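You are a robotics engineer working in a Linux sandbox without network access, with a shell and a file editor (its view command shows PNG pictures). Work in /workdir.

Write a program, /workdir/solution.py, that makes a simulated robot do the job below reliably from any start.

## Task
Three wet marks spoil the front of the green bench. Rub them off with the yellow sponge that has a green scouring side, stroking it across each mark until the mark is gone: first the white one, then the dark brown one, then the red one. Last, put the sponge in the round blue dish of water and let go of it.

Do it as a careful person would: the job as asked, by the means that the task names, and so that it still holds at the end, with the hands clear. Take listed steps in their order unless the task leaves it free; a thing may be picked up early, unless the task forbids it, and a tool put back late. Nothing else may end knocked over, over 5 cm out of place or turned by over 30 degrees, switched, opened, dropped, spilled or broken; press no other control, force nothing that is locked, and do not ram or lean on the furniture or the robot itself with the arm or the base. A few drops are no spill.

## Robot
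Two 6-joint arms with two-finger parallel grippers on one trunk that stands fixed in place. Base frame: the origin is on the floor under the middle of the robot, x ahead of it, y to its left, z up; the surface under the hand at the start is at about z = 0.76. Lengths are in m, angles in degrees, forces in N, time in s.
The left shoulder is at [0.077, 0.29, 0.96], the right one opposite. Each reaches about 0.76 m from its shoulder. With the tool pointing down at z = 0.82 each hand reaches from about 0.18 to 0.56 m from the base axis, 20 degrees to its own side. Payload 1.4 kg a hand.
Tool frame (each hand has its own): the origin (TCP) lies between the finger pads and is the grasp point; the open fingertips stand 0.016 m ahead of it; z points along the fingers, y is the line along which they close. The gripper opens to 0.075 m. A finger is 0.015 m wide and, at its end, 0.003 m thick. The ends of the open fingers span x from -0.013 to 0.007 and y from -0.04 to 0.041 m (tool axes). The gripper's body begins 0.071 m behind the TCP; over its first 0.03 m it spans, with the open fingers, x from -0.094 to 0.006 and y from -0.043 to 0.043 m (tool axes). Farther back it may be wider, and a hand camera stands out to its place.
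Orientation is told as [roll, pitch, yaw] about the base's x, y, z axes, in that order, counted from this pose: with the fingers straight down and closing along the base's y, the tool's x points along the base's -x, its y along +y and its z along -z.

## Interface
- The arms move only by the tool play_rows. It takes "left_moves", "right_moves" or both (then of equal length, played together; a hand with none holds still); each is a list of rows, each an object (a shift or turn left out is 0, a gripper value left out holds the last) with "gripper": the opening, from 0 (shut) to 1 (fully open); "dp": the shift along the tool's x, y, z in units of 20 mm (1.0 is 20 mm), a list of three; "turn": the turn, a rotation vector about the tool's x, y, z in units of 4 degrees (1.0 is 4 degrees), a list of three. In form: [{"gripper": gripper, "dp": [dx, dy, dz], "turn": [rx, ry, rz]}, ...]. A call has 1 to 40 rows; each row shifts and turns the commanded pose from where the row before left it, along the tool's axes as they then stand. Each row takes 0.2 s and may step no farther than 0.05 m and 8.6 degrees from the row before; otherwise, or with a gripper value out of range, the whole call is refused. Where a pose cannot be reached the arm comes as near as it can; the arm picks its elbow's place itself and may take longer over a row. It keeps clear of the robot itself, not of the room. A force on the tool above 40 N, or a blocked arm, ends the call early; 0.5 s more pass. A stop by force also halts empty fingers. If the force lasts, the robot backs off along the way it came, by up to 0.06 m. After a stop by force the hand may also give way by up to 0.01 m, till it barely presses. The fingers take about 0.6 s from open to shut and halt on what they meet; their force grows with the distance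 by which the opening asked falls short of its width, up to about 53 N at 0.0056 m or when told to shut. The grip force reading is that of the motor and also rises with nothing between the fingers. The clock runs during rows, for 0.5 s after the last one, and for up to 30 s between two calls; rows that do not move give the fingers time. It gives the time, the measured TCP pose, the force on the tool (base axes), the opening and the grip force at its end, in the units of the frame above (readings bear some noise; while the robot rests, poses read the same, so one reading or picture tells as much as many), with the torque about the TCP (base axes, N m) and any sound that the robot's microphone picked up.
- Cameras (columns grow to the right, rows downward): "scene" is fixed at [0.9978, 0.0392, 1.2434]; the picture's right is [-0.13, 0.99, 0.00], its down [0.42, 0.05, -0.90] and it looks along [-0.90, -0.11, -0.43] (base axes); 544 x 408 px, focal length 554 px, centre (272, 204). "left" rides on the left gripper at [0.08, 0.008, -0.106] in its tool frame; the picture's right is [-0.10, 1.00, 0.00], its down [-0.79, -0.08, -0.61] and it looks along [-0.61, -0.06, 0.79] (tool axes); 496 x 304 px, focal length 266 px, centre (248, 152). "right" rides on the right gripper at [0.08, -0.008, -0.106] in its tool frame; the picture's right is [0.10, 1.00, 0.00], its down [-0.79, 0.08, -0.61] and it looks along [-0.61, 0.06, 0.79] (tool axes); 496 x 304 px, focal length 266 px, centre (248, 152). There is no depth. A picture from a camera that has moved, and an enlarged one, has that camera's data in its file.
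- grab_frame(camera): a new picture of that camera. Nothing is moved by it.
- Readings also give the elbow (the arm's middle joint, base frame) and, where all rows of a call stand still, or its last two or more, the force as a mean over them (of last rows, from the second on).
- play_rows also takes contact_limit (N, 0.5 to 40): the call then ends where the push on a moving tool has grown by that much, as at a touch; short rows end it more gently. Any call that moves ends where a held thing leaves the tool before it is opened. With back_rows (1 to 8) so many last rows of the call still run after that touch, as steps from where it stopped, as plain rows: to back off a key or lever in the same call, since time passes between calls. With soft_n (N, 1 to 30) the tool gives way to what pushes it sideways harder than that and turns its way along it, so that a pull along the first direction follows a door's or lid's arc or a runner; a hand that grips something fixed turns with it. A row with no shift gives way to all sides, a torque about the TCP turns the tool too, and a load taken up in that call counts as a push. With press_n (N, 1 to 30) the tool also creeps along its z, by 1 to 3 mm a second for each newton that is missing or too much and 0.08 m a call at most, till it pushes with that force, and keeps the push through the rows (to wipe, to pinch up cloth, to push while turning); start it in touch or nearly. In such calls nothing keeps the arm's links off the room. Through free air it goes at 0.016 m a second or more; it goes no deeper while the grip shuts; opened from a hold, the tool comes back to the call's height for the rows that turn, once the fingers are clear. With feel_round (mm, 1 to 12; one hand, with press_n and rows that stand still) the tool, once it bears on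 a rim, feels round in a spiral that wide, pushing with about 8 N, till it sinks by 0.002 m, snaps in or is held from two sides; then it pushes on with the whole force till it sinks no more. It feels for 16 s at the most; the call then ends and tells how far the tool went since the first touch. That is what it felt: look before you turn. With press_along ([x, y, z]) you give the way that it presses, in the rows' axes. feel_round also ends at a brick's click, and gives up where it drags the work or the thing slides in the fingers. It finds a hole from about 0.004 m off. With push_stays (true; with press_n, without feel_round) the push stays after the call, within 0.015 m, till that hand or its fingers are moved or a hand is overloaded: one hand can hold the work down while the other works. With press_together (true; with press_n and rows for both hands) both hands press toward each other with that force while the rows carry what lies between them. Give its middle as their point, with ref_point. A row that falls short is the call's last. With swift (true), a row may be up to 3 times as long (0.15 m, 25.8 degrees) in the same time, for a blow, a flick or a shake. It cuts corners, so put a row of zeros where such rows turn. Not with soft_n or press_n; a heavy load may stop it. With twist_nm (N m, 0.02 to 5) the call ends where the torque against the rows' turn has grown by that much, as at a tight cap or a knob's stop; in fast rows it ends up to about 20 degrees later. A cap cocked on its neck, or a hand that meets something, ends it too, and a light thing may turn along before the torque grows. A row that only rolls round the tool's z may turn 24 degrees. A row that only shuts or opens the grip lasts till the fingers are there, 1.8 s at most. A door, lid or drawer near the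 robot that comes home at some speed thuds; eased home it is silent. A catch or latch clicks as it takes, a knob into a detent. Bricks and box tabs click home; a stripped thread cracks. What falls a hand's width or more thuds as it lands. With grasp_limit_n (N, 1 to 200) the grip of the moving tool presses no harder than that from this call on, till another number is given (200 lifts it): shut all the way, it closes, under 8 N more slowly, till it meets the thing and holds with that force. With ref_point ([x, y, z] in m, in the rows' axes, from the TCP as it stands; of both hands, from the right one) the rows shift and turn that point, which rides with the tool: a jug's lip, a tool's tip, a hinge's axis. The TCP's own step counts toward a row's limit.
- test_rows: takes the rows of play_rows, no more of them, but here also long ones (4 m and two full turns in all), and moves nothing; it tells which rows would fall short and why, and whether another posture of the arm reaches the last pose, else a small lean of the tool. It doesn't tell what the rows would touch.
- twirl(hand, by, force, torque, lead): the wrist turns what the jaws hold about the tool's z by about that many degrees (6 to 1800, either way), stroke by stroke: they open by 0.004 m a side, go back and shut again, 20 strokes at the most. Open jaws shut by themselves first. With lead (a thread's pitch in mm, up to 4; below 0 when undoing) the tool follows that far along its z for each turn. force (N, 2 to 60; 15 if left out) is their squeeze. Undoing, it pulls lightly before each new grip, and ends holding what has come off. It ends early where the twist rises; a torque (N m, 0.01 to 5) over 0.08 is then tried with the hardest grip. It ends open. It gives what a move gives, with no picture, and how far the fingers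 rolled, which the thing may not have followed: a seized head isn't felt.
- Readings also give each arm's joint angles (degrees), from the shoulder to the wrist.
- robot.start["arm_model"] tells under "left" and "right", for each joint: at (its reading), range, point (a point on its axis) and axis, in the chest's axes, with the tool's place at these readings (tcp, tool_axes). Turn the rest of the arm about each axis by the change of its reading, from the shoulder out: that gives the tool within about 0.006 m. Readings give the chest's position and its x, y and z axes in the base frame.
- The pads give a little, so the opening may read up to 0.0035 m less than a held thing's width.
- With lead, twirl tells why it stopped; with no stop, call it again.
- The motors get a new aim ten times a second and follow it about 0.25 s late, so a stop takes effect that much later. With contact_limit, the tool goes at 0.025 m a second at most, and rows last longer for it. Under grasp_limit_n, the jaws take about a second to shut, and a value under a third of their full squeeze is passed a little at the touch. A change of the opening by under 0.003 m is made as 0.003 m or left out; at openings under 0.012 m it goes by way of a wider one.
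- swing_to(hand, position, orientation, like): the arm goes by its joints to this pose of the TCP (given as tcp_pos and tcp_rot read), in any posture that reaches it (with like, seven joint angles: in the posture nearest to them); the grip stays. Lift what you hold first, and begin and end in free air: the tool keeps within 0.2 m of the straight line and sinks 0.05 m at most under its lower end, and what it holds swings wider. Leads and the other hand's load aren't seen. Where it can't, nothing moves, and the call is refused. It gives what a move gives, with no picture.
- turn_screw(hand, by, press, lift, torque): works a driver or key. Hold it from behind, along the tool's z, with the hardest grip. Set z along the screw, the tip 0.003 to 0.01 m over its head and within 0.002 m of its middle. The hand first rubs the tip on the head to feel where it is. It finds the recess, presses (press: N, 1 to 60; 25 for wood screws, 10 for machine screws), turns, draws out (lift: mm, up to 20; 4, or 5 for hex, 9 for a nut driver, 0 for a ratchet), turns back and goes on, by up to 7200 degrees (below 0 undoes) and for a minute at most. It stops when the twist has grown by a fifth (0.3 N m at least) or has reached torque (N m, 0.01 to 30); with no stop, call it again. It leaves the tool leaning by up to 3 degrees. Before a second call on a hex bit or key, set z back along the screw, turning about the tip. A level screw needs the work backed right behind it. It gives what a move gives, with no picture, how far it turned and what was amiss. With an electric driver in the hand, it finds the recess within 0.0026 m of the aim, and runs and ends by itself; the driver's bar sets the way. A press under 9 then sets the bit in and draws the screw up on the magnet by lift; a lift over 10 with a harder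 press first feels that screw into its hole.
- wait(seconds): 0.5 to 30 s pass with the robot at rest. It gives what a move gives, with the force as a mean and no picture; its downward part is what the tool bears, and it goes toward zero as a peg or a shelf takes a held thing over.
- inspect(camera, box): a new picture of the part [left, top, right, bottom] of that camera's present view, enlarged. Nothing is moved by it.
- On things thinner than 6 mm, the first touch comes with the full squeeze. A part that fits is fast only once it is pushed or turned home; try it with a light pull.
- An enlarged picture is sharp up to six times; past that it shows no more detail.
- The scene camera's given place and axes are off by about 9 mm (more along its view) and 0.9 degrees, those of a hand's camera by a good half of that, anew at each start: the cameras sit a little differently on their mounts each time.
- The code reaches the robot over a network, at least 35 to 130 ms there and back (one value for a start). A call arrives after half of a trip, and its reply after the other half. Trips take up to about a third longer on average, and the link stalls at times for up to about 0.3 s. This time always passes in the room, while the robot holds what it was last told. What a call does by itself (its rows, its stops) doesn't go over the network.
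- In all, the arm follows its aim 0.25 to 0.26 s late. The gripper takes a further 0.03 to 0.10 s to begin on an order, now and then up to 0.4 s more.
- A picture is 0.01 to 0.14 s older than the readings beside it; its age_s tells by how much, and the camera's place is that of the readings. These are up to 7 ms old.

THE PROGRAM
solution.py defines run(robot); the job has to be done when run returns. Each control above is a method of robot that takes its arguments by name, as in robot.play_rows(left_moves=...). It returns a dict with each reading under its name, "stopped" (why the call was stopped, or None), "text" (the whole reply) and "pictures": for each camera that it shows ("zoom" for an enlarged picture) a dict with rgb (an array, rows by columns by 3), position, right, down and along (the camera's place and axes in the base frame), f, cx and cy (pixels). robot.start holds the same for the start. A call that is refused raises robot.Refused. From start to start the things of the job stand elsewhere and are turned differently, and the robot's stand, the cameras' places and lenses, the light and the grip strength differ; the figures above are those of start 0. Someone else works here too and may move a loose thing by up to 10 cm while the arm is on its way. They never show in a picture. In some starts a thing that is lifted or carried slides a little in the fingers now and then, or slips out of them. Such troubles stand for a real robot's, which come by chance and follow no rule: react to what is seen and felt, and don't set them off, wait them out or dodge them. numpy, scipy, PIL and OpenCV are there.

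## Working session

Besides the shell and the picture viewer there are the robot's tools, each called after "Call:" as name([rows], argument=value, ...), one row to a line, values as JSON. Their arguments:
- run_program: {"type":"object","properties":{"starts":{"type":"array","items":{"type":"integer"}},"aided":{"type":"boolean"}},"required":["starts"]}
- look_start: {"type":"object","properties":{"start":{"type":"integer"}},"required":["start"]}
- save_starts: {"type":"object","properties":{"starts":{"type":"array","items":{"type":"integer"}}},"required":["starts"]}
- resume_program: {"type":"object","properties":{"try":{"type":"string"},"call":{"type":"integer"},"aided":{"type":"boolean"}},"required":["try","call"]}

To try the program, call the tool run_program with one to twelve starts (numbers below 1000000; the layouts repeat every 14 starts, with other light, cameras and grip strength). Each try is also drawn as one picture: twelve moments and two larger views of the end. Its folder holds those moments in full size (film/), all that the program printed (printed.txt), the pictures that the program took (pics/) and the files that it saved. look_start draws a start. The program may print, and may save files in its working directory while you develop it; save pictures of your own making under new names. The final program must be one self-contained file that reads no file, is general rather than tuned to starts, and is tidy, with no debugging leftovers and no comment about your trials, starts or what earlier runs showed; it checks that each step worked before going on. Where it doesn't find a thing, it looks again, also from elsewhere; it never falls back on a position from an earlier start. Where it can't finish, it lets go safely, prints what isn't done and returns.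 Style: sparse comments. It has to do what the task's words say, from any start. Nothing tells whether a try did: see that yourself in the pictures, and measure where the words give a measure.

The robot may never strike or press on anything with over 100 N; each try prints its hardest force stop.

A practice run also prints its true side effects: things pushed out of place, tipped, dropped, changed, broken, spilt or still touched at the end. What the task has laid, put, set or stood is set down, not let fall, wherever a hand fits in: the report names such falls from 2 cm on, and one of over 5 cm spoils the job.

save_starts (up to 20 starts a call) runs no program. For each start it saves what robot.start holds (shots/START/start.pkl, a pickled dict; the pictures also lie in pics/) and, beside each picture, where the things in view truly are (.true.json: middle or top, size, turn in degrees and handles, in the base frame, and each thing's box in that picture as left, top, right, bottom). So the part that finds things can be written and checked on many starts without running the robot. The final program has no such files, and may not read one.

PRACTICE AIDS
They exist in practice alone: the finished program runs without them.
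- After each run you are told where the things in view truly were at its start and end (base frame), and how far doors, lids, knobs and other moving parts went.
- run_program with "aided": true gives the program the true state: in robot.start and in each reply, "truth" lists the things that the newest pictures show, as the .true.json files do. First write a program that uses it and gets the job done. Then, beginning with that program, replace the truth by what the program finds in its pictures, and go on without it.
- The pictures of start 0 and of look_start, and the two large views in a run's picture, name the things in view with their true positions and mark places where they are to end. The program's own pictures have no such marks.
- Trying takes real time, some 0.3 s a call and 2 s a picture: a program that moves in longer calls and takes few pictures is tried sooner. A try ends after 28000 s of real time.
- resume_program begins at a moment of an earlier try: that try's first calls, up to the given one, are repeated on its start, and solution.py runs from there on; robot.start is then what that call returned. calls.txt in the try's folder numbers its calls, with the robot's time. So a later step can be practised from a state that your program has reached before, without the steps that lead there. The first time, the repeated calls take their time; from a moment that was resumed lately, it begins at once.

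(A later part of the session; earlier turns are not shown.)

```bash
cd /workdir && ls -la . src dev runs | head -120 && cat src/a_head.py
```

```text
.:
total 36
drwxr-xr-x  8 agent agent 4096 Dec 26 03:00 .
drwxr-xr-x 22 root  root  4096 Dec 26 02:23 ..
drwxr-xr-x  3 agent agent 4096 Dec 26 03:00 dev
drwxr-xr-x  2 agent agent 4096 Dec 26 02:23 pics
drwxr-xr-x 20 agent agent 4096 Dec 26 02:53 runs
drwxr-xr-x 22 agent agent 4096 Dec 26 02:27 shots
-rw-r--r--  1 agent agent 2684 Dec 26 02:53 solution.py
drwxr-xr-x  2 agent agent 4096 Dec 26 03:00 src
drwxr-xr-x  3 agent agent 4096 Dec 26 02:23 start0

dev:
total 16140
drwxr-xr-x 3 agent agent    4096 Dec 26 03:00 .
drwxr-xr-x 8 agent agent    4096 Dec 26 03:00 ..
drwxr-xr-x 2 agent agent    4096 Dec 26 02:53 __pycache__
-rw-r--r-- 1 agent agent    1619 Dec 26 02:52 cal1.py
-rw-r--r-- 1 agent agent    2324 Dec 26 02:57 cal2.py
-rw-r--r-- 1 agent agent    1668 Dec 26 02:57 cal3.py
-rw-r--r-- 1 agent agent     702 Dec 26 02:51 dbg.py
-rw-r--r-- 1 agent agent    3566 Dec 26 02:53 lib.py
-rw-r--r-- 1 agent agent 2447278 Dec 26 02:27 m_a.png
-rw-r--r-- 1 agent agent 2651749 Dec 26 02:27 m_b.png
-rw-r--r-- 1 agent agent 2594611 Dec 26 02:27 m_c.png
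-rw-r--r-- 1 agent agent 2654796 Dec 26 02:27 m_d.png
-rw-r--r-- 1 agent agent 2598717 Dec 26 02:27 m_e.png
-rw-r--r-- 1 agent agent     502 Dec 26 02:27 mont.py
-rw-r--r-- 1 agent agent     532 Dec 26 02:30 reach.py
-rw-r--r-- 1 agent agent 1740501 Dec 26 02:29 rect.png
-rw-r--r-- 1 agent agent    1359 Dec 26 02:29 rect.py
-rw-r--r-- 1 agent agent 1761088 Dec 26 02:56 t.png
-rw-r--r-- 1 agent agent     878 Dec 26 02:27 tab.py
-rw-r--r-- 1 agent agent     561 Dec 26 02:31 tile.py
-rw-r--r-- 1 agent agent    1632 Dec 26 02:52 tips.py
-rw-r--r-- 1 agent agent    1104 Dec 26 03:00 tv.py
-rw-r--r-- 1 agent agent    3032 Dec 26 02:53 vis.py

runs:
total 80
drwxr-xr-x 20 agent agent 4096 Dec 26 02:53 .
drwxr-xr-x  8 agent agent 4096 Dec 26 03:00 ..
drwxr-xr-x  3 agent agent 4096 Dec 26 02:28 002_start2
drwxr-xr-x  4 agent agent 4096 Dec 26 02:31 003_start8
drwxr-xr-x  4 agent agent 4096 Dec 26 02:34 004_start3
drwxr-xr-x  4 agent agent 4096 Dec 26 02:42 005_start3
drwxr-xr-x  4 agent agent 4096 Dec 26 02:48 006_start0
drwxr-xr-x  4 agent agent 4096 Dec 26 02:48 006_start1
drwxr-xr-x  4 agent agent 4096 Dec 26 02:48 006_start10
drwxr-xr-x  4 agent agent 4096 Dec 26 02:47 006_start12
drwxr-xr-x  4 agent agent 4096 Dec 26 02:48 006_start2
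drwxr-xr-x  4 agent agent 4096 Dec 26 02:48 006_start4
drwxr-xr-x  4 agent agent 4096 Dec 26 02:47 006_start5
drwxr-xr-x  4 agent agent 4096 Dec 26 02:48 006_start7
drwxr-xr-x  4 agent agent 4096 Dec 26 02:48 006_start8
drwxr-xr-x  4 agent agent 4096 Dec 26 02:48 006_start9
drwxr-xr-x  4 agent agent 4096 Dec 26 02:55 007_start1
drwxr-xr-x  4 agent agent 4096 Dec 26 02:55 007_start12
drwxr-xr-x  4 agent agent 4096 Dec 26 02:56 007_start5
drwxr-xr-x  4 agent agent 4096 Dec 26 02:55 007_start7

src:
total 24
drwxr-xr-x 2 agent agent  4096 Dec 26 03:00 .
drwxr-xr-x 8 agent agent  4096 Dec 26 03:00 ..
-rw-r--r-- 1 agent agent  3143 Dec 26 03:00 a_head.py
-rw-r--r-- 1 agent agent 10632 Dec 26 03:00 b_vision.py
"""Rub three wet marks off the bench with the sponge, then leave the sponge in the dish.

One hand holds the sponge, leaning outward for reach. The other hand's camera watches
from a fixed place, so sponge and target are compared in the same view.
"""
import cv2
import numpy as np
from scipy.optimize import least_squares
from scipy.spatial.transform import Rotation

BENCH_Z = 0.76
AREA = (0.18, 0.80, -0.52, 0.52)
ORDER = ("white", "brown", "red")
SPONGE = (0.0945, 0.0622, 0.031)
SCOURER = 0.0064
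DISH_RIM, DISH_FOOT, DISH_HEIGHT = 0.087, 0.070, 0.054
UP = np.array([0.0, 0.0, 1.0])
TOOL_DOWN = np.diag([-1.0, 1.0, -1.0])


class Trouble(Exception):
    """A step went wrong and may be tried again."""


# ---------------------------------------------------------------- geometry

def turn(roll=0.0, pitch=0.0, yaw=0.0):
    return Rotation.from_euler("xyz", [roll, pitch, yaw], degrees=True).as_matrix()


def angles(matrix):
    return Rotation.from_matrix(matrix).as_euler("xyz", degrees=True)


def lean(heading, tilt):
    return turn(0, -tilt, heading) @ TOOL_DOWN


def bearing(v):
    return np.degrees(np.arctan2(v[1], v[0]))


def wrap(angle, period=360):
    return (angle + period / 2) % period - period / 2


def apart(a, b):
    return np.linalg.norm(np.asarray(a)[..., :2] - np.asarray(b)[..., :2], axis=-1)


def at_height(p, z):
    return np.array([p[0], p[1], z])


def project(pic, points):
    d = np.asarray(points, float) - pic["position"]
    depth = np.maximum(d @ pic["along"], 1e-3)
    return np.stack([pic["cx"] + pic["f"] * (d @ pic["right"]) / depth,
                     pic["cy"] + pic["f"] * (d @ pic["down"]) / depth], -1)


def ray(pic, uv):
    return pic["along"] + ((uv[0] - pic["cx"]) * pic["right"]
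                           + (uv[1] - pic["cy"]) * pic["down"]) / pic["f"]


def on_level(origin, direction, z):
    return origin + direction * (z - origin[2]) / min(direction[2], -1e-3)


def in_area(p):
    return AREA[0] < p[0] < AREA[1] and AREA[2] < p[1] < AREA[3]


def rounded_slab(low, high, low_edge, high_edge, corner=0.0078):
    points = []
    for z, edge, inward in ((low, low_edge, 1), (high, high_edge, -1)):
        for b in np.radians([0, 45, 90]):
            radius = corner - edge * (1 - np.sin(b))
            for k, (sx, sy) in enumerate(((1, 1), (-1, 1), (-1, -1), (1, -1))):
                for a in np.radians([0, 30, 60, 90]) + k * np.pi / 2:
                    points.append([sx * (SPONGE[0] / 2 - corner) + radius * np.cos(a),
                                   sy * (SPONGE[1] / 2 - corner) + radius * np.sin(a),
                                   z + inward * edge * (1 - np.cos(b))])
    return np.array(points)


def circle(radius, z=0.0, n=48):
    a = np.linspace(0, 2 * np.pi, n, endpoint=False)
    return np.c_[radius * np.cos(a), radius * np.sin(a), np.full(n, z)]


SEAM = SPONGE[2] / 2 - SCOURER
WHOLE = rounded_slab(-SPONGE[2] / 2, SPONGE[2] / 2, 0.0035, 0.001)
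GREEN_PART = rounded_slab(SEAM, SPONGE[2] / 2, 0.0001, 0.001)
YELLOW_PART = rounded_slab(-SPONGE[2] / 2, SEAM, 0.0035, 0.0001)
DISH = np.r_[circle(DISH_RIM), circle(DISH_FOOT, -DISH_HEIGHT)]
```

```bash
cd /workdir && cat src/b_vision.py
```

```text
# ---------------------------------------------------------------- vision

def morph(mask, operation, size):
    kernel = np.ones((size, size), np.uint8)
    return cv2.morphologyEx(mask.astype(np.uint8), operation, kernel) > 0


def grow(mask, size):
    return morph(mask, cv2.MORPH_DILATE, size)


def tidy(mask, size):
    return morph(morph(mask, cv2.MORPH_CLOSE, 3), cv2.MORPH_OPEN, size)


def blobs(mask, least):
    n, labels, stats, _ = cv2.connectedComponentsWithStats(mask.astype(np.uint8))
    order = 1 + np.argsort(-stats[1:, cv2.CC_STAT_AREA])
    return [labels == k for k in order[:40] if stats[k, cv2.CC_STAT_AREA] >= least]


def middle(mask):
    return np.array([columns.mean(), rows.mean()]) + 0.5


class Colours:
    """Log colour ratios of a picture, which hardly change with the light."""

    def __init__(self, pic):
        self.log = np.log(cv2.GaussianBlur(pic["rgb"].astype(np.float32), (0, 0), 0.8) + 6)
        r, g, b = np.moveaxis(self.log, 2, 0)
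        top = self.log.max(2)
        self.greenness = g - (r + b) / 2
        self.greenish = (g - r > 0.03) & (g - b > 0.03)
        self.yellow = (np.minimum(r, g) - b > 0.5) & (g - r < 0.1) & (r - g < 0.4)
        self.green = (self.greenness > 0.23) & (g - r >= 0.1) & (g - b > 0.1)
        self.blue = (b - r > 0.2) & (b - g > 0.035) & (g - r > 0.1)
        grey = (top < np.log(100)) & (top - self.log.min(2) < 0.2) & (self.greenness < 0.015)
        self.metal = morph(grey, cv2.MORPH_OPEN, 5)


def contour(mask, keep):
    """Up to about 120 points on the border of a mask, where keep is set."""
    found = cv2.findContours(mask.astype(np.uint8), cv2.RETR_EXTERNAL, cv2.CHAIN_APPROX_NONE)[0]
    if not found:
        return np.zeros((0, 2)), 0.0
    border = np.concatenate(found)[:, 0]
    inner = np.zeros_like(keep)
    inner[2:-2, 2:-2] = keep[2:-2, 2:-2]
    free = inner[border[:, 1], border[:, 0]]
    return border[free][::max(1, len(border) // 120)] + 0.5, free.mean()


def outside(pic, solid, points):
    """Pixel distance of border points from the outline of a convex solid."""
    uv = project(pic, solid)
    hull = uv[cv2.convexHull(uv.astype(np.float32), returnPoints=False)[:, 0]]
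    edge = np.roll(hull, -1, 0) - hull
    normal = edge[:, ::-1] * [1, -1] / (np.linalg.norm(edge, axis=1)[:, None] + 1e-9)
    return (points @ normal.T - (hull * normal).sum(1)).max(1) + 0.45


def sponge_mask(pic, colours):
    """Pixels of the sponge: yellow beside deep green, plus the paler sheen of its top."""
    c, best, seed = colours, 15, None
    for blob in blobs(tidy(c.yellow | c.green, 3), 120):
        score = min(2 * (blob & c.yellow).sum(), 4 * (blob & c.green).sum())
        place = on_level(pic["position"], ray(pic, middle(blob)), BENCH_Z + 0.02)
        if score > best and in_area(place):
            best, seed = score, blob
    if seed is None:
        return None
    distance = cv2.distanceTransform((~seed).astype(np.uint8), cv2.DIST_L2, 3) / np.sqrt(seed.sum())
    around = c.greenness[(distance > 0.05) & (distance < 1) & ~c.metal]
    base = np.percentile(around, 45) if around.size else 0.05
    top = (c.greenness > base + 0.05) & c.greenish & (distance < 1.5) & ~c.yellow
    core = c.greenness[morph(top, cv2.MORPH_ERODE, 5)]
    if core.size:
        top &= c.greenness > base + 0.5 * (np.percentile(core, 30) - base)
    parts = [b for b in blobs(tidy(c.yellow | top, 5), 20) if (b & seed).any()]
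    return np.any(parts, 0) if parts else None


class Sponge:
    """Pose of the sponge in one picture; axes has its length as x and the bench normal as z."""
    LIES = {"flat": (0, 2), "flipped": (180, 2), "edge": (90, 1)}

    def __init__(self, pic, colours, mask, lie, guess, known_axes=None):
        c = colours
        self.pic, self.lie = pic, lie
        roll, standing = self.LIES[lie]
        self.level = BENCH_Z + SPONGE[standing] / 2
        clear = ~grow(c.metal & ~mask, 9)
        by_yellow = grow(c.yellow & mask, 3)
        outline, self.seen = contour(mask, clear if known_axes is None else clear & by_yellow)
        seam, _ = contour(morph(mask & ~c.yellow, cv2.MORPH_OPEN, 3), clear & by_yellow)
        prior = np.eye(3) if known_axes is None else known_axes
        slack = [0.04, 0.04, 1e3] if known_axes is None else [0.003] * 3

        def misfit(v):
            body = Rotation.from_rotvec(v[3:]).as_matrix() @ start @ turn(roll)
            green_side = (pic["position"] - v[:3]) @ body[:, 2] > SEAM
            near = GREEN_PART if green_side else YELLOW_PART
            return np.r_[outside(pic, WHOLE @ body.T + v[:3], outline),
                         outside(pic, near @ body.T + v[:3], seam),
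                         v[3:] / slack, (v[2] - self.level) / 0.02]

        start = prior @ turn(yaw=guess[1])
        fit = least_squares(misfit, np.r_[guess[0], 0, 0, 0], loss="soft_l1",
                            x_scale=[0.01] * 3 + [0.1] * 3, max_nfev=40)
        self.centre = fit.x[:3]
        self.axes = Rotation.from_rotvec(fit.x[3:]).as_matrix() @ start
        self.yaw = bearing(self.axes[:, 0])
        self.place = on_level(pic["position"], self.centre - pic["position"], self.level)
        drawn = np.zeros(mask.shape, np.uint8)
        hull = project(pic, WHOLE @ (self.axes @ turn(roll)).T + self.centre).clip(-5000, 5000)
        cv2.fillConvexPoly(drawn, cv2.convexHull(hull.astype(np.int32)), 1)
        shown = (drawn > 0) & ~c.metal
        self.match = (shown & mask).sum() / max(1, (shown | mask).sum())
        self.cost = fit.cost / max(len(outline), 1) + 5 * (1 - self.match)
        self.sound = (len(outline) > 20 and abs(self.centre[2] - self.level) < 0.07
                      and self.axes[2, 2] > np.cos(np.radians(18)))


def find_sponge(pic):
    colours = Colours(pic)
    mask = sponge_mask(pic, colours)
    if mask is None:
        return None
    place = on_level(pic["position"], ray(pic, middle(mask)), BENCH_Z + 0.02)
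    fits = []
    for lie in Sponge.LIES:
        yaws = range(0, 360 if lie == "edge" else 180, 45)
        fits += [Sponge(pic, colours, mask, lie, (place, yaw)) for yaw in yaws]
        best = min((f for f in fits if f.sound), key=lambda f: f.cost, default=None)
        if best and best.match > 0.9 and best.cost < 0.8:
            break
    return best if best and best.match > 0.65 and best.seen > 0.45 else None


def find_dish(pic):
    """Middle of the dish's rim."""
    c, level = Colours(pic), BENCH_Z + DISH_HEIGHT
    clear = ~grow(c.metal | c.yellow | c.green, 9)
    for blob in blobs(tidy(c.blue, 3), 400)[:3]:
        guess = on_level(pic["position"], ray(pic, middle(blob)), level - 0.02)
        outline, seen = contour(blob, clear)
        if not in_area(guess) or seen < 0.45:
            continue

        def misfit(v):
            rim = DISH @ Rotation.from_rotvec([v[3], v[4], 0]).as_matrix().T + v[:3]
            return np.r_[outside(pic, rim, outline), v[3:] / 0.03, (v[2] - level) / 0.02]

        fit = least_squares(misfit, np.r_[guess[:2], level, 0, 0], loss="soft_l1", x_scale=0.01)
        if np.median(np.abs(fit.fun)) < 1.5 and abs(fit.x[2] - level) < 0.06:
            return on_level(pic["position"], fit.x[:3] - pic["position"], level)
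    return None


class Patch:
    """A picture redrawn as the bench from above, in log colours."""

    def __init__(self, pic, area, cell):
        self.cell = cell
        x, y = np.meshgrid(np.arange(area[0], area[1], cell), np.arange(area[2], area[3], cell),
                           indexing="ij")
        self.points = np.stack([x, y, np.full_like(x, BENCH_Z)], -1)
        self.uv = (project(pic, self.points) - 0.5).clip(-10, 5000).astype(np.float32)
        c = Colours(pic)
        self.log = self.redraw(c.log)
        things = grow(c.metal, 5) | tidy(c.blue, 5)
        sponge = sponge_mask(pic, c)
        if sponge is not None:
            things |= grow(sponge, 5)
        self.free = self.redraw((~things).astype(np.float32)) > 0.99
        self.bench = self.free & (self.redraw(c.greenness) > 0)

    def redraw(self, image):
        return cv2.remap(image, self.uv[..., 0], self.uv[..., 1], cv2.INTER_LINEAR)

    def contrast(self, reach=0.1):
        """Log colour against the median of the bench around."""
        if self.bench.sum() < 50:
            return np.zeros_like(self.log)
        weight = cv2.blur(self.bench.astype(np.float32), (int(reach / self.cell),) * 2)[..., None]
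        mean = cv2.blur(self.log * self.bench[..., None], (int(reach / self.cell),) * 2)
        mean = (mean + 1e-3 * np.median(self.log[self.bench], 0)) / (weight + 1e-3)
        filled = np.where(self.bench[..., None], self.log, mean)
        coded = ((filled - 3) * 98).clip(0, 255).astype(np.uint8)
        ground = cv2.medianBlur(coded, min(255, int(reach / self.cell) | 1))
        return self.log - ((ground + 0.5) / 98 + 3).astype(np.float32)


def find_marks(pic):
    """List of (colour, place, whole) for the wet marks that a picture shows."""
    patch = Patch(pic, AREA, 0.002)
    d = patch.contrast()
    redder = d[..., 0] - d[..., 1]
    odd = patch.free & ((d.min(2) > 0.22) | (redder > 0.3) | ((redder > 0.13) & (d[..., 1] < -0.1)))
    marks = []
    for blob in blobs(tidy(odd, 5), 60):
        points = patch.points[blob]
        place = points.mean(0)
        ring = grow(blob, 15) & ~grow(blob, 7) & patch.free
        if apart(points, place).max() > 0.055 or ring.sum() < 50 or patch.bench[ring].mean() < 0.7:
            continue
        r, g, b = np.median(d[blob], 0)
        if np.percentile(redder[blob], 70) > 0.35 and r > 0.1:
            colour = "red"
        elif min(r, g, b) > 0.2 and np.percentile(d[..., 1][grow(blob, 5)], 4) > -0.25:
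            colour = "white"
        elif r - g > 0.1 and g < 0.1:
            colour = "brown"
        else:
            continue
        marks.append((colour, place, patch.free[grow(blob, 5)].mean() > 0.97))
    return marks


def find_fingertips(pic):
    c, tips = Colours(pic), []
    for left, right in ((125, 225), (275, 375)):
        value = c.log[85:175, left:right].max(2)
        dark, light = np.percentile(value[60:], 15), np.median(value[:30])
        finger = (value < dark + 0.6 * (light - dark)) & (c.greenness[85:175, left:right] < 0.05)
        found = blobs(morph(finger, cv2.MORPH_OPEN, 3), 200)
        if not found:
            return None
        top = np.nonzero(found[0].any(1))[0][0]
        end = found[0][top:top + 6]
        if not 5 < top < 65 or end.sum() > 70:
            return None
        tips.append([left + middle(end)[0], 85 + top])
    return np.array(tips)
```

```bash
cd /workdir && cat dev/lib.py && cat dev/tv.py && cat solution.py
```

```text
import numpy as np, pickle, cv2
from scipy.spatial.transform import Rotation as Rot
R0=np.diag([-1.,1,-1])
def rmat(rpy): return Rot.from_euler('xyz',rpy,degrees=True).as_matrix()@R0
def rpy(R): return Rot.from_matrix(R@R0).as_euler('xyz',degrees=True)
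def lean(yaw,tilt): return rmat([0,-tilt,yaw])
def pose(r,h): return np.array(r[h+'_tcp_pos']),rmat(r[h+'_tcp_rot'])
class Kin:
    def __init__(s,start,h):
        m=start['arm_model'][h]; k=[0,1,3,4,5,6]
        c=np.array(start['chest position'])
        s.at=np.radians(m['at'])[k]; s.lo,s.hi=np.radians(m['range'])[k].T
        s.pt=np.array(m['point'])[k]+c; s.ax=np.array(m['axis'])[k]; s.ax/=np.linalg.norm(s.ax,axis=1)[:,None]
        s.tcp=np.array(m['tcp'])+c; s.R=Rot.from_matrix(np.array(m['tool_axes']).T).as_matrix()
    def fk(s,q):
        R=np.eye(3);t=np.zeros(3);P=[];A=[]
        Rs=Rot.from_rotvec(s.ax*(q-s.at)[:,None]).as_matrix()
        for i in range(6):
            P.append(R@s.pt[i]+t);A.append(R@s.ax[i])
            t=t+R@(s.pt[i]-Rs[i]@s.pt[i]);R=R@Rs[i]
        return R@s.tcp+t,R@s.R,np.array(P),np.array(A)
    def ik(s,p,R,q=None,margin=0):
        q=s.at.copy() if q is None else q.copy()
        for it in range(80):
            x,Rx,P,A=s.fk(q)
            e=np.r_[p-x,.2*Rot.from_matrix(R@Rx.T).as_rotvec()]
            if np.linalg.norm(e)<2e-4: break
            J=np.vstack([np.cross(A,x-P).T,.2*A.T])
            d=np.linalg.solve(J.T@J+1e-4*np.eye(6),J.T@e)
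            q=np.clip(q+d*min(1,.4/np.abs(d).max()),s.lo+margin,s.hi-margin)
        return q,np.linalg.norm(e)
def rows(p,R,pts,step=.03,ang=6):
    out=[]
    for p1,R1 in pts:
        w=Rot.from_matrix(R.T@R1).as_rotvec()
        n=max(1,int(np.ceil(max(np.linalg.norm(p1-p)/step,np.degrees(np.linalg.norm(w))/ang)-1e-6)))
        d=(p1-p)/n;dR=Rot.from_rotvec(w/n).as_matrix()
        for i in range(n):
            out.append({'dp':(R.T@d/.02).tolist(),'turn':(np.degrees(w/n)/4).tolist()});R=R@dR
        p,R=p1,R1
    return out
def proj(p,P):
    d=np.asarray(P,float)-p['position']; z=d@p['along']
    return np.stack([p['cx']+p['f']*(d@p['right'])/z,p['cy']+p['f']*(d@p['down'])/z],-1)
def back(p,uv,z=.76):
    uv=np.asarray(uv,float)
    d=p['along']+((uv[...,:1]-p['cx'])*p['right']+(uv[...,1:]-p['cy'])*p['down'])/p['f']
    return p['position']+d*((z-p['position'][2])/d[...,2:])
def say(*a):
    print(*a,file=open('log.txt','a'))
class Arm:
    def __init__(s,robot,h):
        s.robot=robot;s.h=h;s.r=robot.start;s.p,s.R=pose(s.r,h)
    def go(s,pts,step=.03,ang=6,grip=None,tag='',still=0,**kw):
        pts=[(np.array(p,float),R) for p,R in pts]
        rs=rows(s.p,s.R,pts,step,ang)+[{} for _ in range(still)]
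        if grip is not None: rs[0]['gripper']=grip
        for i in range(0,len(rs),40):
            s.r=s.robot.play_rows(**{s.h+'_moves':rs[i:i+40]},**kw)
        s.p,s.R=pts[-1]
        if tag or s.r['stopped']: s.show(tag)
        if s.r['stopped']: s.p,s.R=pose(s.r,s.h)
        return s.r
    def show(s,tag):
        r=s.r;x,X=pose(r,s.h)
        say(tag,r['time_s'],x,'err',x-s.p,np.degrees(Rot.from_matrix(X@s.R.T).as_rotvec()).round(1),'F',r[s.h+'_force'],'w',r[s.h+'_grip_width'],r[s.h+'_finger_force'],r['stopped'],{k:v for k,v in r.items() if not k.startswith(('left','right','chest','text','time','truth','pict','stop'))})
def sponge_truth(r):
    s=[x for x in r['truth'] if x['name']=='sponge'][0]
    c=np.array(s['corners']);e=[c[1]-c[0],c[2]-c[1]];e=max(e,key=np.linalg.norm)
    return np.array(s['centre']),(np.degrees(np.arctan2(e[1],e[0]))+110)%180-110,s
import sys,glob,pickle,json,time; sys.path.insert(0,'dev')
exec(open('src/a_head.py').read()+open('src/b_vision.py').read())
from lib import sponge_truth
np.set_printoptions(precision=0,suppress=True,linewidth=200)
for s in range(20):
    st=pickle.load(open(f'shots/{s}/start.pkl','rb')); st['truth']=json.load(open(f'shots/{s}/pics/000_scene.true.json'))['things']
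    ct,yaw,_=sponge_truth(st); dish=np.array([x for x in st['truth'] if 'dish' in x['name']][0]['centre'])
    V=[(k[0].upper(),p) for k,p in st['pictures'].items()]
    for f in glob.glob(f'runs/006_start{s}/log.pkl'):
        V+=[(c[0],r['pictures'][c]) for t,c,r,a in pickle.load(open(f,'rb')) if t=='survey']
    out=[]
    for k,p in V:
        sp=find_sponge(p); d=find_dish(p); m=find_marks(p)
        out.append(k+':'+('s%s%.0f/%.0f '%(sp.lie[:0 if sp.lie=='flat' else 4],apart(sp.place,ct)*1000,wrap(sp.yaw-yaw,180)) if sp else '')+('d%.0f '%(apart(d,dish)*1000) if d is not None else '')+' '.join('%s%s%.0f,%.0f'%(c[0],'' if w else '?',q[0]*100,q[1]*100) for c,q,w in sorted(m,key=lambda x:x[0])))
    print(s,' | '.join(out))
import sys; sys.path.insert(0,'/workdir/dev')
from lib import *
from vis import *
from tips import tips
np.set_printoptions(precision=4,suppress=True,linewidth=200)
def aim(eye,target,off=22):
    d=np.array(target)-eye
    R=lean(np.degrees(np.arctan2(d[1],d[0])),np.degrees(np.arctan2(np.hypot(*d[:2]),-d[2]))-off)
    return eye-R@np.array([.08,0,-.106]),R
def run(robot):
    a=Arm(robot,'left');k=Kin(robot.start,'left')
    log=[('start',None,robot.start,robot.start)]
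    def snap(tag):
        r=robot.grab_frame(camera='left'); log.append((tag,'left',r,a.r)); return r['pictures']['left']
    c,yaw,_=sponge_truth(robot.start)
    az=np.degrees(np.arctan2(c[1]-.3,c[0]-.06))
    T=[]
    for rel,tilt,dist in ((0,0,.3),(-40,10,.25),(-75,20,.25),(-60,40,.22),(-20,35,.3),(0,40,.22),(30,20,.25),(70,10,.25),(60,40,.22),(0,20,.22)):
        R=lean(az+rel,tilt); ray=R@np.array([-np.sin(np.radians(22)),0,np.cos(np.radians(22))])
        p=c-ray*dist-R@np.array([.08,0,-.106])
        if k.ik(p,R,margin=.03)[1]>1e-3: continue
        a.go([(p,R)],still=1); pic=snap('look'); t=tips(pic['rgb'])
        if t is not None: T.append(t)
    T=np.median(T,0)
    x,X=pose(a.r,'left')
    P=x+np.array([[.005,-.04,.016],[.005,.04,.016]])@X.T
    sh=least_squares(lambda s:(proj(pic,P-X@s)-T).ravel(),np.zeros(3)).x; say('mount',sh)
    mod=model(DIM); R=lean(yaw,40); d=lean(yaw,0)@[-1,0,0]
    a.go([(c-d*.09+[0,0,.09],R)],still=1)
    off=np.array([-.09,0,.09])
    for nxt in ([-.04,0,.04],[-.03,0,.033],[-.03,0,.033],[0,0,.005],None):
        pic=dict(snap('near')); x,X=pose(a.r,'left'); pic['position']=pic['position']+X@sh
        s=fit(pic,outlines(pic),x-Rot.from_euler('z',yaw,degrees=True).apply(off),np.radians(yaw),mod)
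        RS=Rot.from_euler('zyx',s.x[3:6]).as_matrix(); E=Rot.from_euler('z',s.x[3]).as_matrix()@RS.T
        say('rel',RS.T@(x-s.x[:3]),rpy(RS.T@X),'rms',np.sqrt(np.mean(s.fun**2)))
        if nxt is None: break
        off=np.array(nxt)
        Rd=RS@lean(0,40); dp=E@(s.x[:3]+RS@off-x)
        a.go([(a.p+dp,Rd@X.T@a.R)],step=.01,still=1,tag='servo')
    a.go([(a.p,a.R)],grip=.03/.075,still=3,tag='grip')
    a.go([(a.p,a.R)],still=3,tag='grip'); snap('grip')
    a.go([(a.p+[0,0,.06],a.R)],step=.01,tag='lift'); snap('held')
    for P in ([.55,.2,0,40],[.62,.04,0,40],[.55,-.08,0,40],[.45,.05,0,40],[.45,.05,50,40],[.45,.05,-50,40],[.4,.2,-70,40],[.4,.2,70,40],[.4,-.1,0,40],[.4,.3,0,20],[.45,.1,0,10],[.55,.1,20,30],[.55,.1,-20,40]):
        yaw=np.degrees(np.arctan2(P[1]-.3,P[0]-.06))+P[2]
        a.go([(np.r_[P[:2],.88],lean(yaw,P[3]))],still=1); log.append(('carry','left',a.r,a.r))
    snap('held')
    pickle.dump(log,open('log.pkl','wb'))
```

```bash
cd /workdir && time python dev/tv.py; cat dev/tile.py; ls runs/005_start3 runs/005_start3/pics | head -60; cat runs/005_start3/printed.txt | tail -30
```

```text
0 S:s27/-2 d21 b?52,-5 r38,2 w48,7 | R:s35/1 d15 b54,-5 b?25,4 r41,2 w?63,-46 w?50,9 | L:s5/-3 r39,-0 w50,4 | l:s2/-1 d27 b?53,-6 r39,1 w?50,5 w?30,-18 | l:s7/-2 d24 b53,-7 r40,1 w?50,5 w?31,-18 | r:s41/1 d15 b55,-5 r41,2 w52,8 | r:s43/1 d22 b54,-4 r40,3 w51,9
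1 S:s23/1 d24 r38,4 w48,9 | R:s48/2 d22 b57,-0 b?27,-26 r?43,7 w65,-14 w?68,-45 w67,-21 | L:s23/3 d51 b?60,-2 r43,4 w54,9 | l:s38/3 d77 b61,-4 r45,3 w56,9 w?79,-21 | l:s41/4 d106 b62,-7 r45,1 w56,7 | r:s42/2 d27 b?28,0 r44,5 w55,11 w?71,-46 w66,-15 | r:s79/2 d43 b59,1 r45,8 w56,14 w67,-13
2 S:sflip31/-1 d21 b59,2 r45,-2 w?20,2 w49,8 w72,-2 | R:s11/1 b?56,5 b80,-16 b80,-9 r42,1 w?44,12 w70,2 w?65,-20 | L:s3/-4 d35 b56,4 r?41,0 w46,10 w70,-2 | l:s6/-2 d5 b56,4 r42,1 w46,11 w71,-1 | l:d18 b57,4 r42,1 w46,11 w72,-1 | r:s13/7 d27 b56,5 r42,0 w45,11 w47,-21 | r:s8/4 d41 b56,5 r42,1 w45,11 w71,1
3 S:s33/-1 d36 b56,3 r43,9 w53,14 | R:s56/-2 d17 b?25,-17 b?25,-23 b?56,4 r42,13 w?52,19 | L:s10/1 b?53,2 r40,9 w?49,15
4 S:s24/-3 d13 b65,-8 r52,-1 w62,4 w71,-20 | R:s25/-0 b62,-8 b?52,-26 w38,-32 w69,-20 w71,-28 | L:b66,-3 r53,2 w77,-18 w?62,7 | l:s18/6 d41 b65,-5 r51,1 w42,-32 w61,7 | l:s13/6 d44 b64,-6 r51,0 w76,-21 w41,-34 w60,6 | r:s30/-2 b61,-8 r49,-2 w38,-32 w?74,-48 w?58,4 w69,-21 w72,-31 | r:s20/-4 d2 b62,-8 r50,-1 w59,4 w70,-20
5 S:s15/-2 d16 w?53,10 w63,-16 | R:s26/-1 d22 b56,-4 b?28,-24 r?44,4 w63,-17 | L:b59,2 r46,7 w?55,11 w67,-11 | l:s23/1 d31 b57,1 r44,7 w54,12 w65,-11 | l:s24/2 d21 b57,0 b?32,-38 r44,6 w53,12 w65,-12 | r:s28/-1 d21 b?57,-5 r45,3 w?54,8 w?66,-46 | r:s21/1 d18 b57,-4 r44,4 w54,8 w63,-17
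6 S:s14/-0 d21 b59,-1 r47,5 w56,10 | R:s13/-0 d8 b56,-2 r?44,4 w63,-15 w?66,-44 w?54,7 | L:s26/2 b54,1 r42,7 w52,12
7 S:s11/-2 d19 r?44,4 w54,9 | R:s9/-0 d11 b57,-2 r?45,4 | L:s5/-4 b?57,-3 r?43,5 w?55,8 | l:s35/-1 d44 b60,-7 r46,2 w?57,6 | l:s39/-2 d40 b61,-7 r47,2 w58,6 w?31,-27 | r:s21/-1 d8 r45,6 w55,12 w?66,-44 | r:s21/1 d12 r44,6 w55,12
8 S:s62/-6 d47 b58,-10 r46,-3 w55,1 | R:s26/3 d12 b62,-5 r?48,1 w71,-18 w39,-31 | L:b?66,-11 r52,-1 | l:s28/-1 d107 b66,-12 r51,-4 w62,1 | l:s31/-1 d103 b66,-12 r51,-4 w62,1 w75,-29 w38,-38 | r:s27/2 d12 b?62,-7 r49,-0 w?58,6 w71,-19 w39,-31 | r:s8/2 d31 b65,-6 r51,0 w60,6 w74,-18
9 S:s17/-2 d29 w?57,15 | R:s42/-1 d7 b?60,2 r?46,13 | L:b?58,2 r45,10 | l:s33/-4 d60 b60,-2 r46,7 w57,11 | l:s36/-3 d64 b61,-2 b?29,-8 r46,7 w57,11 | r:s58/-2 d10 r48,12 w59,18 | r:s69/-2 d18 b?61,8 r48,14 w?59,19
10 S:s3/-1 d7 b63,-7 r50,-0 w60,5 | R:s54/1 b67,-2 r?52,3 | L:s10/1 b62,-6 r?50,-0 w?59,5 | l:s32/3 d48 b59,-4 r?48,2 w?78,-16 w57,7 | l:s33/3 d52 b59,-4 r47,2 w56,7 w?68,-41 | r:s33/4 d36 b66,-3 r?51,2 w?60,10 | r:s51/3 d53 b69,-2 r53,3 w64,10 w79,-17
11 S:s9/1 d27 w54,11 | R:s25/1 d21 b58,-4 r?45,3 w?71,-47 w?55,6 | L:s24/4 b61,-3 r47,5 w58,10
12 S:s7/-1 d8 b63,3 r50,9 w60,15 | R:s45/-2 w36,-21 | L:s32/0 d23 r?47,11 w56,16 | l:s41/1 d33 b58,6 r46,12 w55,17 | l:s47/-0 d66 b57,7 r46,13 w55,18 | r:s67/2 d30 r46,8 w54,12 | r:s69/3 d30 b58,1 r46,7 w55,11
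13 S:s25/0 d49 w?49,7 w58,-20 | R:s13/-0 d7 b?53,-2 r?40,4 w60,-17 w79,-24 w?63,-45 | L:s8/6 b?53,-2 w?50,9
14 S:s10/-0 d10 b54,-7 r41,-1 w50,4 | R:s16/-1 d8 b53,-6 r?40,0 w?61,-49 | L:s34/-1 b?49,-3 w?47,7
15 S:s12/1 d15 r39,5 w49,10 | R:s45/3 d17 b56,1 b?27,7 b?26,16 r42,7 w?51,15 w?68,-45 | L:s47/-77 b56,6 r43,12 w53,16 w63,-6
16 S:s30/2 d27 b54,3 r40,-1 w43,10 | R:s14/1 d32 r?42,-0 w?44,12 | L:s4/-4 d26 b56,3 r42,-1 w46,9
17 S:s17/-3 d9 b52,4 r39,11 w49,16 | R:s50/-3 d18 b?25,-20 r41,13 w?52,19 | L:s20/1 b56,2 r42,9 w?52,14
18 S:s12/1 d21 b64,-6 r51,1 w61,6 | R:s10/-1 d4 b63,-6 r?50,-1 | L:b?66,-2 r53,3 w75,-15
19 S:s8/0 d23 b57,-3 r44,4 w54,9 w63,-17 | R:s15/-6 d11 b58,-2 r?46,5 w?56,8 | L:b59,1 r47,7 w?69,-12 w?55,11
import sys,numpy as np,cv2
out,cols,scale=sys.argv[1],int(sys.argv[2]),float(sys.argv[3])
ims=[]
for f in sys.argv[4:]:
    im=cv2.imread(f); im=cv2.resize(im,None,fx=scale,fy=scale,interpolation=cv2.INTER_AREA)
    cv2.putText(im,f.split('/')[-1][:-4],(3,14),0,.45,(0,255,255),1); ims.append(im)
H=max(i.shape[0] for i in ims);W=max(i.shape[1] for i in ims)
ims=[cv2.copyMakeBorder(i,0,H-i.shape[0],0,W-i.shape[1],0) for i in ims]
while len(ims)%cols: ims.append(ims[0]*0)
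cv2.imwrite(out,np.vstack([np.hstack(ims[k:k+cols]) for k in range(0,len(ims),cols)]))
runs/005_start3:
calls.txt
film
film.png
pics
printed.txt
solution.py

runs/005_start3/pics:
000_left.json
000_left.png
000_right.json
000_right.png
000_scene.json
000_scene.png
008_zoom.json
008_zoom.png
013_zoom.json
013_zoom.png
018_zoom.json
018_zoom.png
023_zoom.json
023_zoom.png
028_zoom.json
028_zoom.png
034_zoom.json
034_zoom.png
040_zoom.json
040_zoom.png
046_zoom.json
046_zoom.png
048_zoom.json
048_zoom.png
053_zoom.json
053_zoom.png
058_zoom.json
058_zoom.png
063_zoom.json
063_zoom.png
068_zoom.json
068_zoom.png
074_zoom.json
074_zoom.png
079_zoom.json
079_zoom.png
084_zoom.json
084_zoom.png
086_zoom.json
086_zoom.png
091_zoom.json
091_zoom.png
096_zoom.json
096_zoom.png
100_zoom.json
100_zoom.png
105_zoom.json
105_zoom.png
110_zoom.json
110_zoom.png
115_zoom.json
   sponge [0.453, 0.087, 0.891] [[0.504, 0.095, 0.88], [0.432, 0.135, 0.878], [0.401, 0.078, 0.879], [0.473, 0.039, 0.881]] 0.911
stroke 78.5 [0.5614 0.0217 0.7849] err [ 0.0336 -0.0171  0.0309] [-4.  -7.3  0.2] F [9.5, -4.9, 1.6] w 0.0343 9.1 None {}
   sponge [0.455, 0.084, 0.887] [[0.507, 0.092, 0.875], [0.434, 0.132, 0.874], [0.403, 0.076, 0.875], [0.475, 0.036, 0.877]] 0.907
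stroke 85.9 [0.561  0.0202 0.7852] err [ 0.0332 -0.0186  0.0312] [-3.8 -7.   0. ] F [7.2, -3.3, 1.9] w 0.0343 9.6 None {}
   sponge [0.455, 0.083, 0.888] [[0.506, 0.091, 0.876], [0.434, 0.131, 0.875], [0.403, 0.075, 0.876], [0.474, 0.035, 0.877]] 0.908
stroke 93.3 [0.5616 0.0193 0.7849] err [ 0.0338 -0.0195  0.0309] [-4.  -7.3 -0.1] F [7.0, -4.5, 2.6] w 0.0343 9.2 None {}
   sponge [0.455, 0.083, 0.888] [[0.506, 0.091, 0.876], [0.434, 0.131, 0.874], [0.403, 0.075, 0.876], [0.474, 0.035, 0.877]] 0.908
stroke 100.7 [0.5609 0.0205 0.785 ] err [ 0.0331 -0.0183  0.031 ] [-3.8 -6.9  0. ] F [7.7, -3.1, 2.2] w 0.0343 10.0 None {}
   sponge [0.455, 0.083, 0.887] [[0.506, 0.091, 0.876], [0.434, 0.131, 0.874], [0.403, 0.075, 0.876], [0.474, 0.035, 0.877]] 0.907
stroke 111.2 [0.5623 0.0204 0.7847] err [ 0.0345 -0.0184  0.0307] [-3.9 -7.1  0. ] F [9.6, -4.0, 2.5] w 0.0343 10.0 None {}
   sponge [0.456, 0.082, 0.888] [[0.507, 0.09, 0.877], [0.435, 0.13, 0.875], [0.404, 0.074, 0.877], [0.475, 0.035, 0.878]] 0.908
stroke 121.8 [0.5616 0.0207 0.7853] err [ 0.0338 -0.0181  0.0313] [-3.8 -7.   0. ] F [9.1, -4.8, 1.4] w 0.0343 9.4 None {}
   sponge [0.459, 0.081, 0.886] [[0.51, 0.089, 0.874], [0.437, 0.129, 0.873], [0.406, 0.073, 0.875], [0.478, 0.033, 0.876]] 0.906
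stroke 132.4 [0.562  0.0194 0.785 ] err [ 0.0342 -0.0194  0.031 ] [-3.7 -7.   0. ] F [6.9, -4.5, 1.6] w 0.0343 10.2 None {}
   sponge [0.458, 0.081, 0.888] [[0.51, 0.089, 0.876], [0.437, 0.129, 0.874], [0.406, 0.073, 0.876], [0.478, 0.033, 0.877]] 0.908
   sponge [0.336, 0.151, 0.911] [[0.388, 0.159, 0.9], [0.315, 0.198, 0.898], [0.284, 0.142, 0.9], [0.356, 0.103, 0.901]] 0.931
stroke 141.4 [0.4276 0.0937 0.7869] err [ 0.0224 -0.0117  0.0149] [-2.  -3.8  0.1] F [6.5, -2.3, -1.0] w 0.0339 8.9 None {}
   sponge [0.336, 0.148, 0.911] [[0.387, 0.156, 0.899], [0.315, 0.196, 0.897], [0.284, 0.139, 0.899], [0.355, 0.1, 0.901]] 0.931
stroke 148.7 [0.4279 0.0924 0.7869] err [ 0.0227 -0.013   0.0149] [-2.1 -3.7  0. ] F [4.1, -2.5, -0.1] w 0.0339 8.9 None {}
   sponge [0.337, 0.148, 0.909] [[0.388, 0.156, 0.898], [0.316, 0.196, 0.896], [0.285, 0.139, 0.898], [0.356, 0.1, 0.899]] 0.929
stroke 156.1 [0.4273 0.0932 0.7869] err [ 0.0221 -0.0122  0.0149] [-1.9 -3.5  0.1] F [4.5, -3.0, 0.1] w 0.0339 9.3 None {}
   sponge [0.337, 0.148, 0.91] [[0.388, 0.156, 0.898], [0.315, 0.196, 0.896], [0.284, 0.139, 0.899], [0.356, 0.1, 0.9]] 0.93
stroke 163.5 [0.4292 0.0922 0.7867] err [ 0.024  -0.0132  0.0147] [-2.  -3.8  0.1] F [3.6, -3.3, 0.4] w 0.0339 8.9 None {}
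   sponge [0.338, 0.147, 0.912] [[0.39, 0.155, 0.9], [0.317, 0.195, 0.898], [0.286, 0.139, 0.9], [0.358, 0.099, 0.901]] 0.932
stroke 174.1 [0.4282 0.0926 0.7866] err [ 0.023  -0.0128  0.0146] [-1.9 -3.5 -0. ] F [4.9, -2.4, 1.0] w 0.0339 9.8 None {}
   sponge [0.337, 0.148, 0.911] [[0.389, 0.156, 0.899], [0.316, 0.196, 0.897], [0.285, 0.139, 0.899], [0.357, 0.1, 0.9]] 0.931
stroke 184.6 [0.43   0.0924 0.7865] err [ 0.0248 -0.013   0.0145] [-2.  -3.8  0.1] F [3.3, -3.5, -0.5] w 0.0339 9.0 None {}
   sponge [0.337, 0.148, 0.91] [[0.389, 0.156, 0.898], [0.316, 0.196, 0.896], [0.285, 0.14, 0.899], [0.357, 0.101, 0.899]] 0.93
stroke 195.2 [0.4287 0.0926 0.7867] err [ 0.0235 -0.0128  0.0147] [-1.9 -3.5 -0. ] F [4.2, -3.2, -0.1] w 0.0339 9.2 None {}
   sponge [0.341, 0.146, 0.913] [[0.392, 0.154, 0.901], [0.32, 0.194, 0.899], [0.289, 0.138, 0.901], [0.36, 0.099, 0.902]] 0.933
real	0m22.825s
user	0m22.653s
sys	0m1.012s
```

View /workdir/start0/pics/000_scene.png

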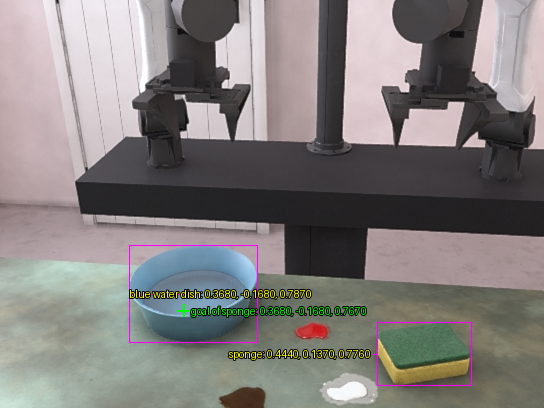

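```bash
cd /workdir && python - <<'E'
import pickle,cv2,numpy as np
ims=[]
for s in (0,1,2,4,5,7,8,9,10,12):
    L=[r['pictures'][c]['rgb'] for t,c,r,a in pickle.load(open(f'runs/006_start{s}/log.pkl','rb')) if t=='survey']
    ims.append(np.hstack(L))
cv2.imwrite('dev/t.png',np.vstack(ims[:5])[...,::-1])
cv2.imwrite('dev/t2.png',np.vstack(ims[5:])[...,::-1])
E
python dev/tile.py dev/t3.png 6 0.6 runs/005_start3/pics/*zoom.png
```

```text
(no output)
```

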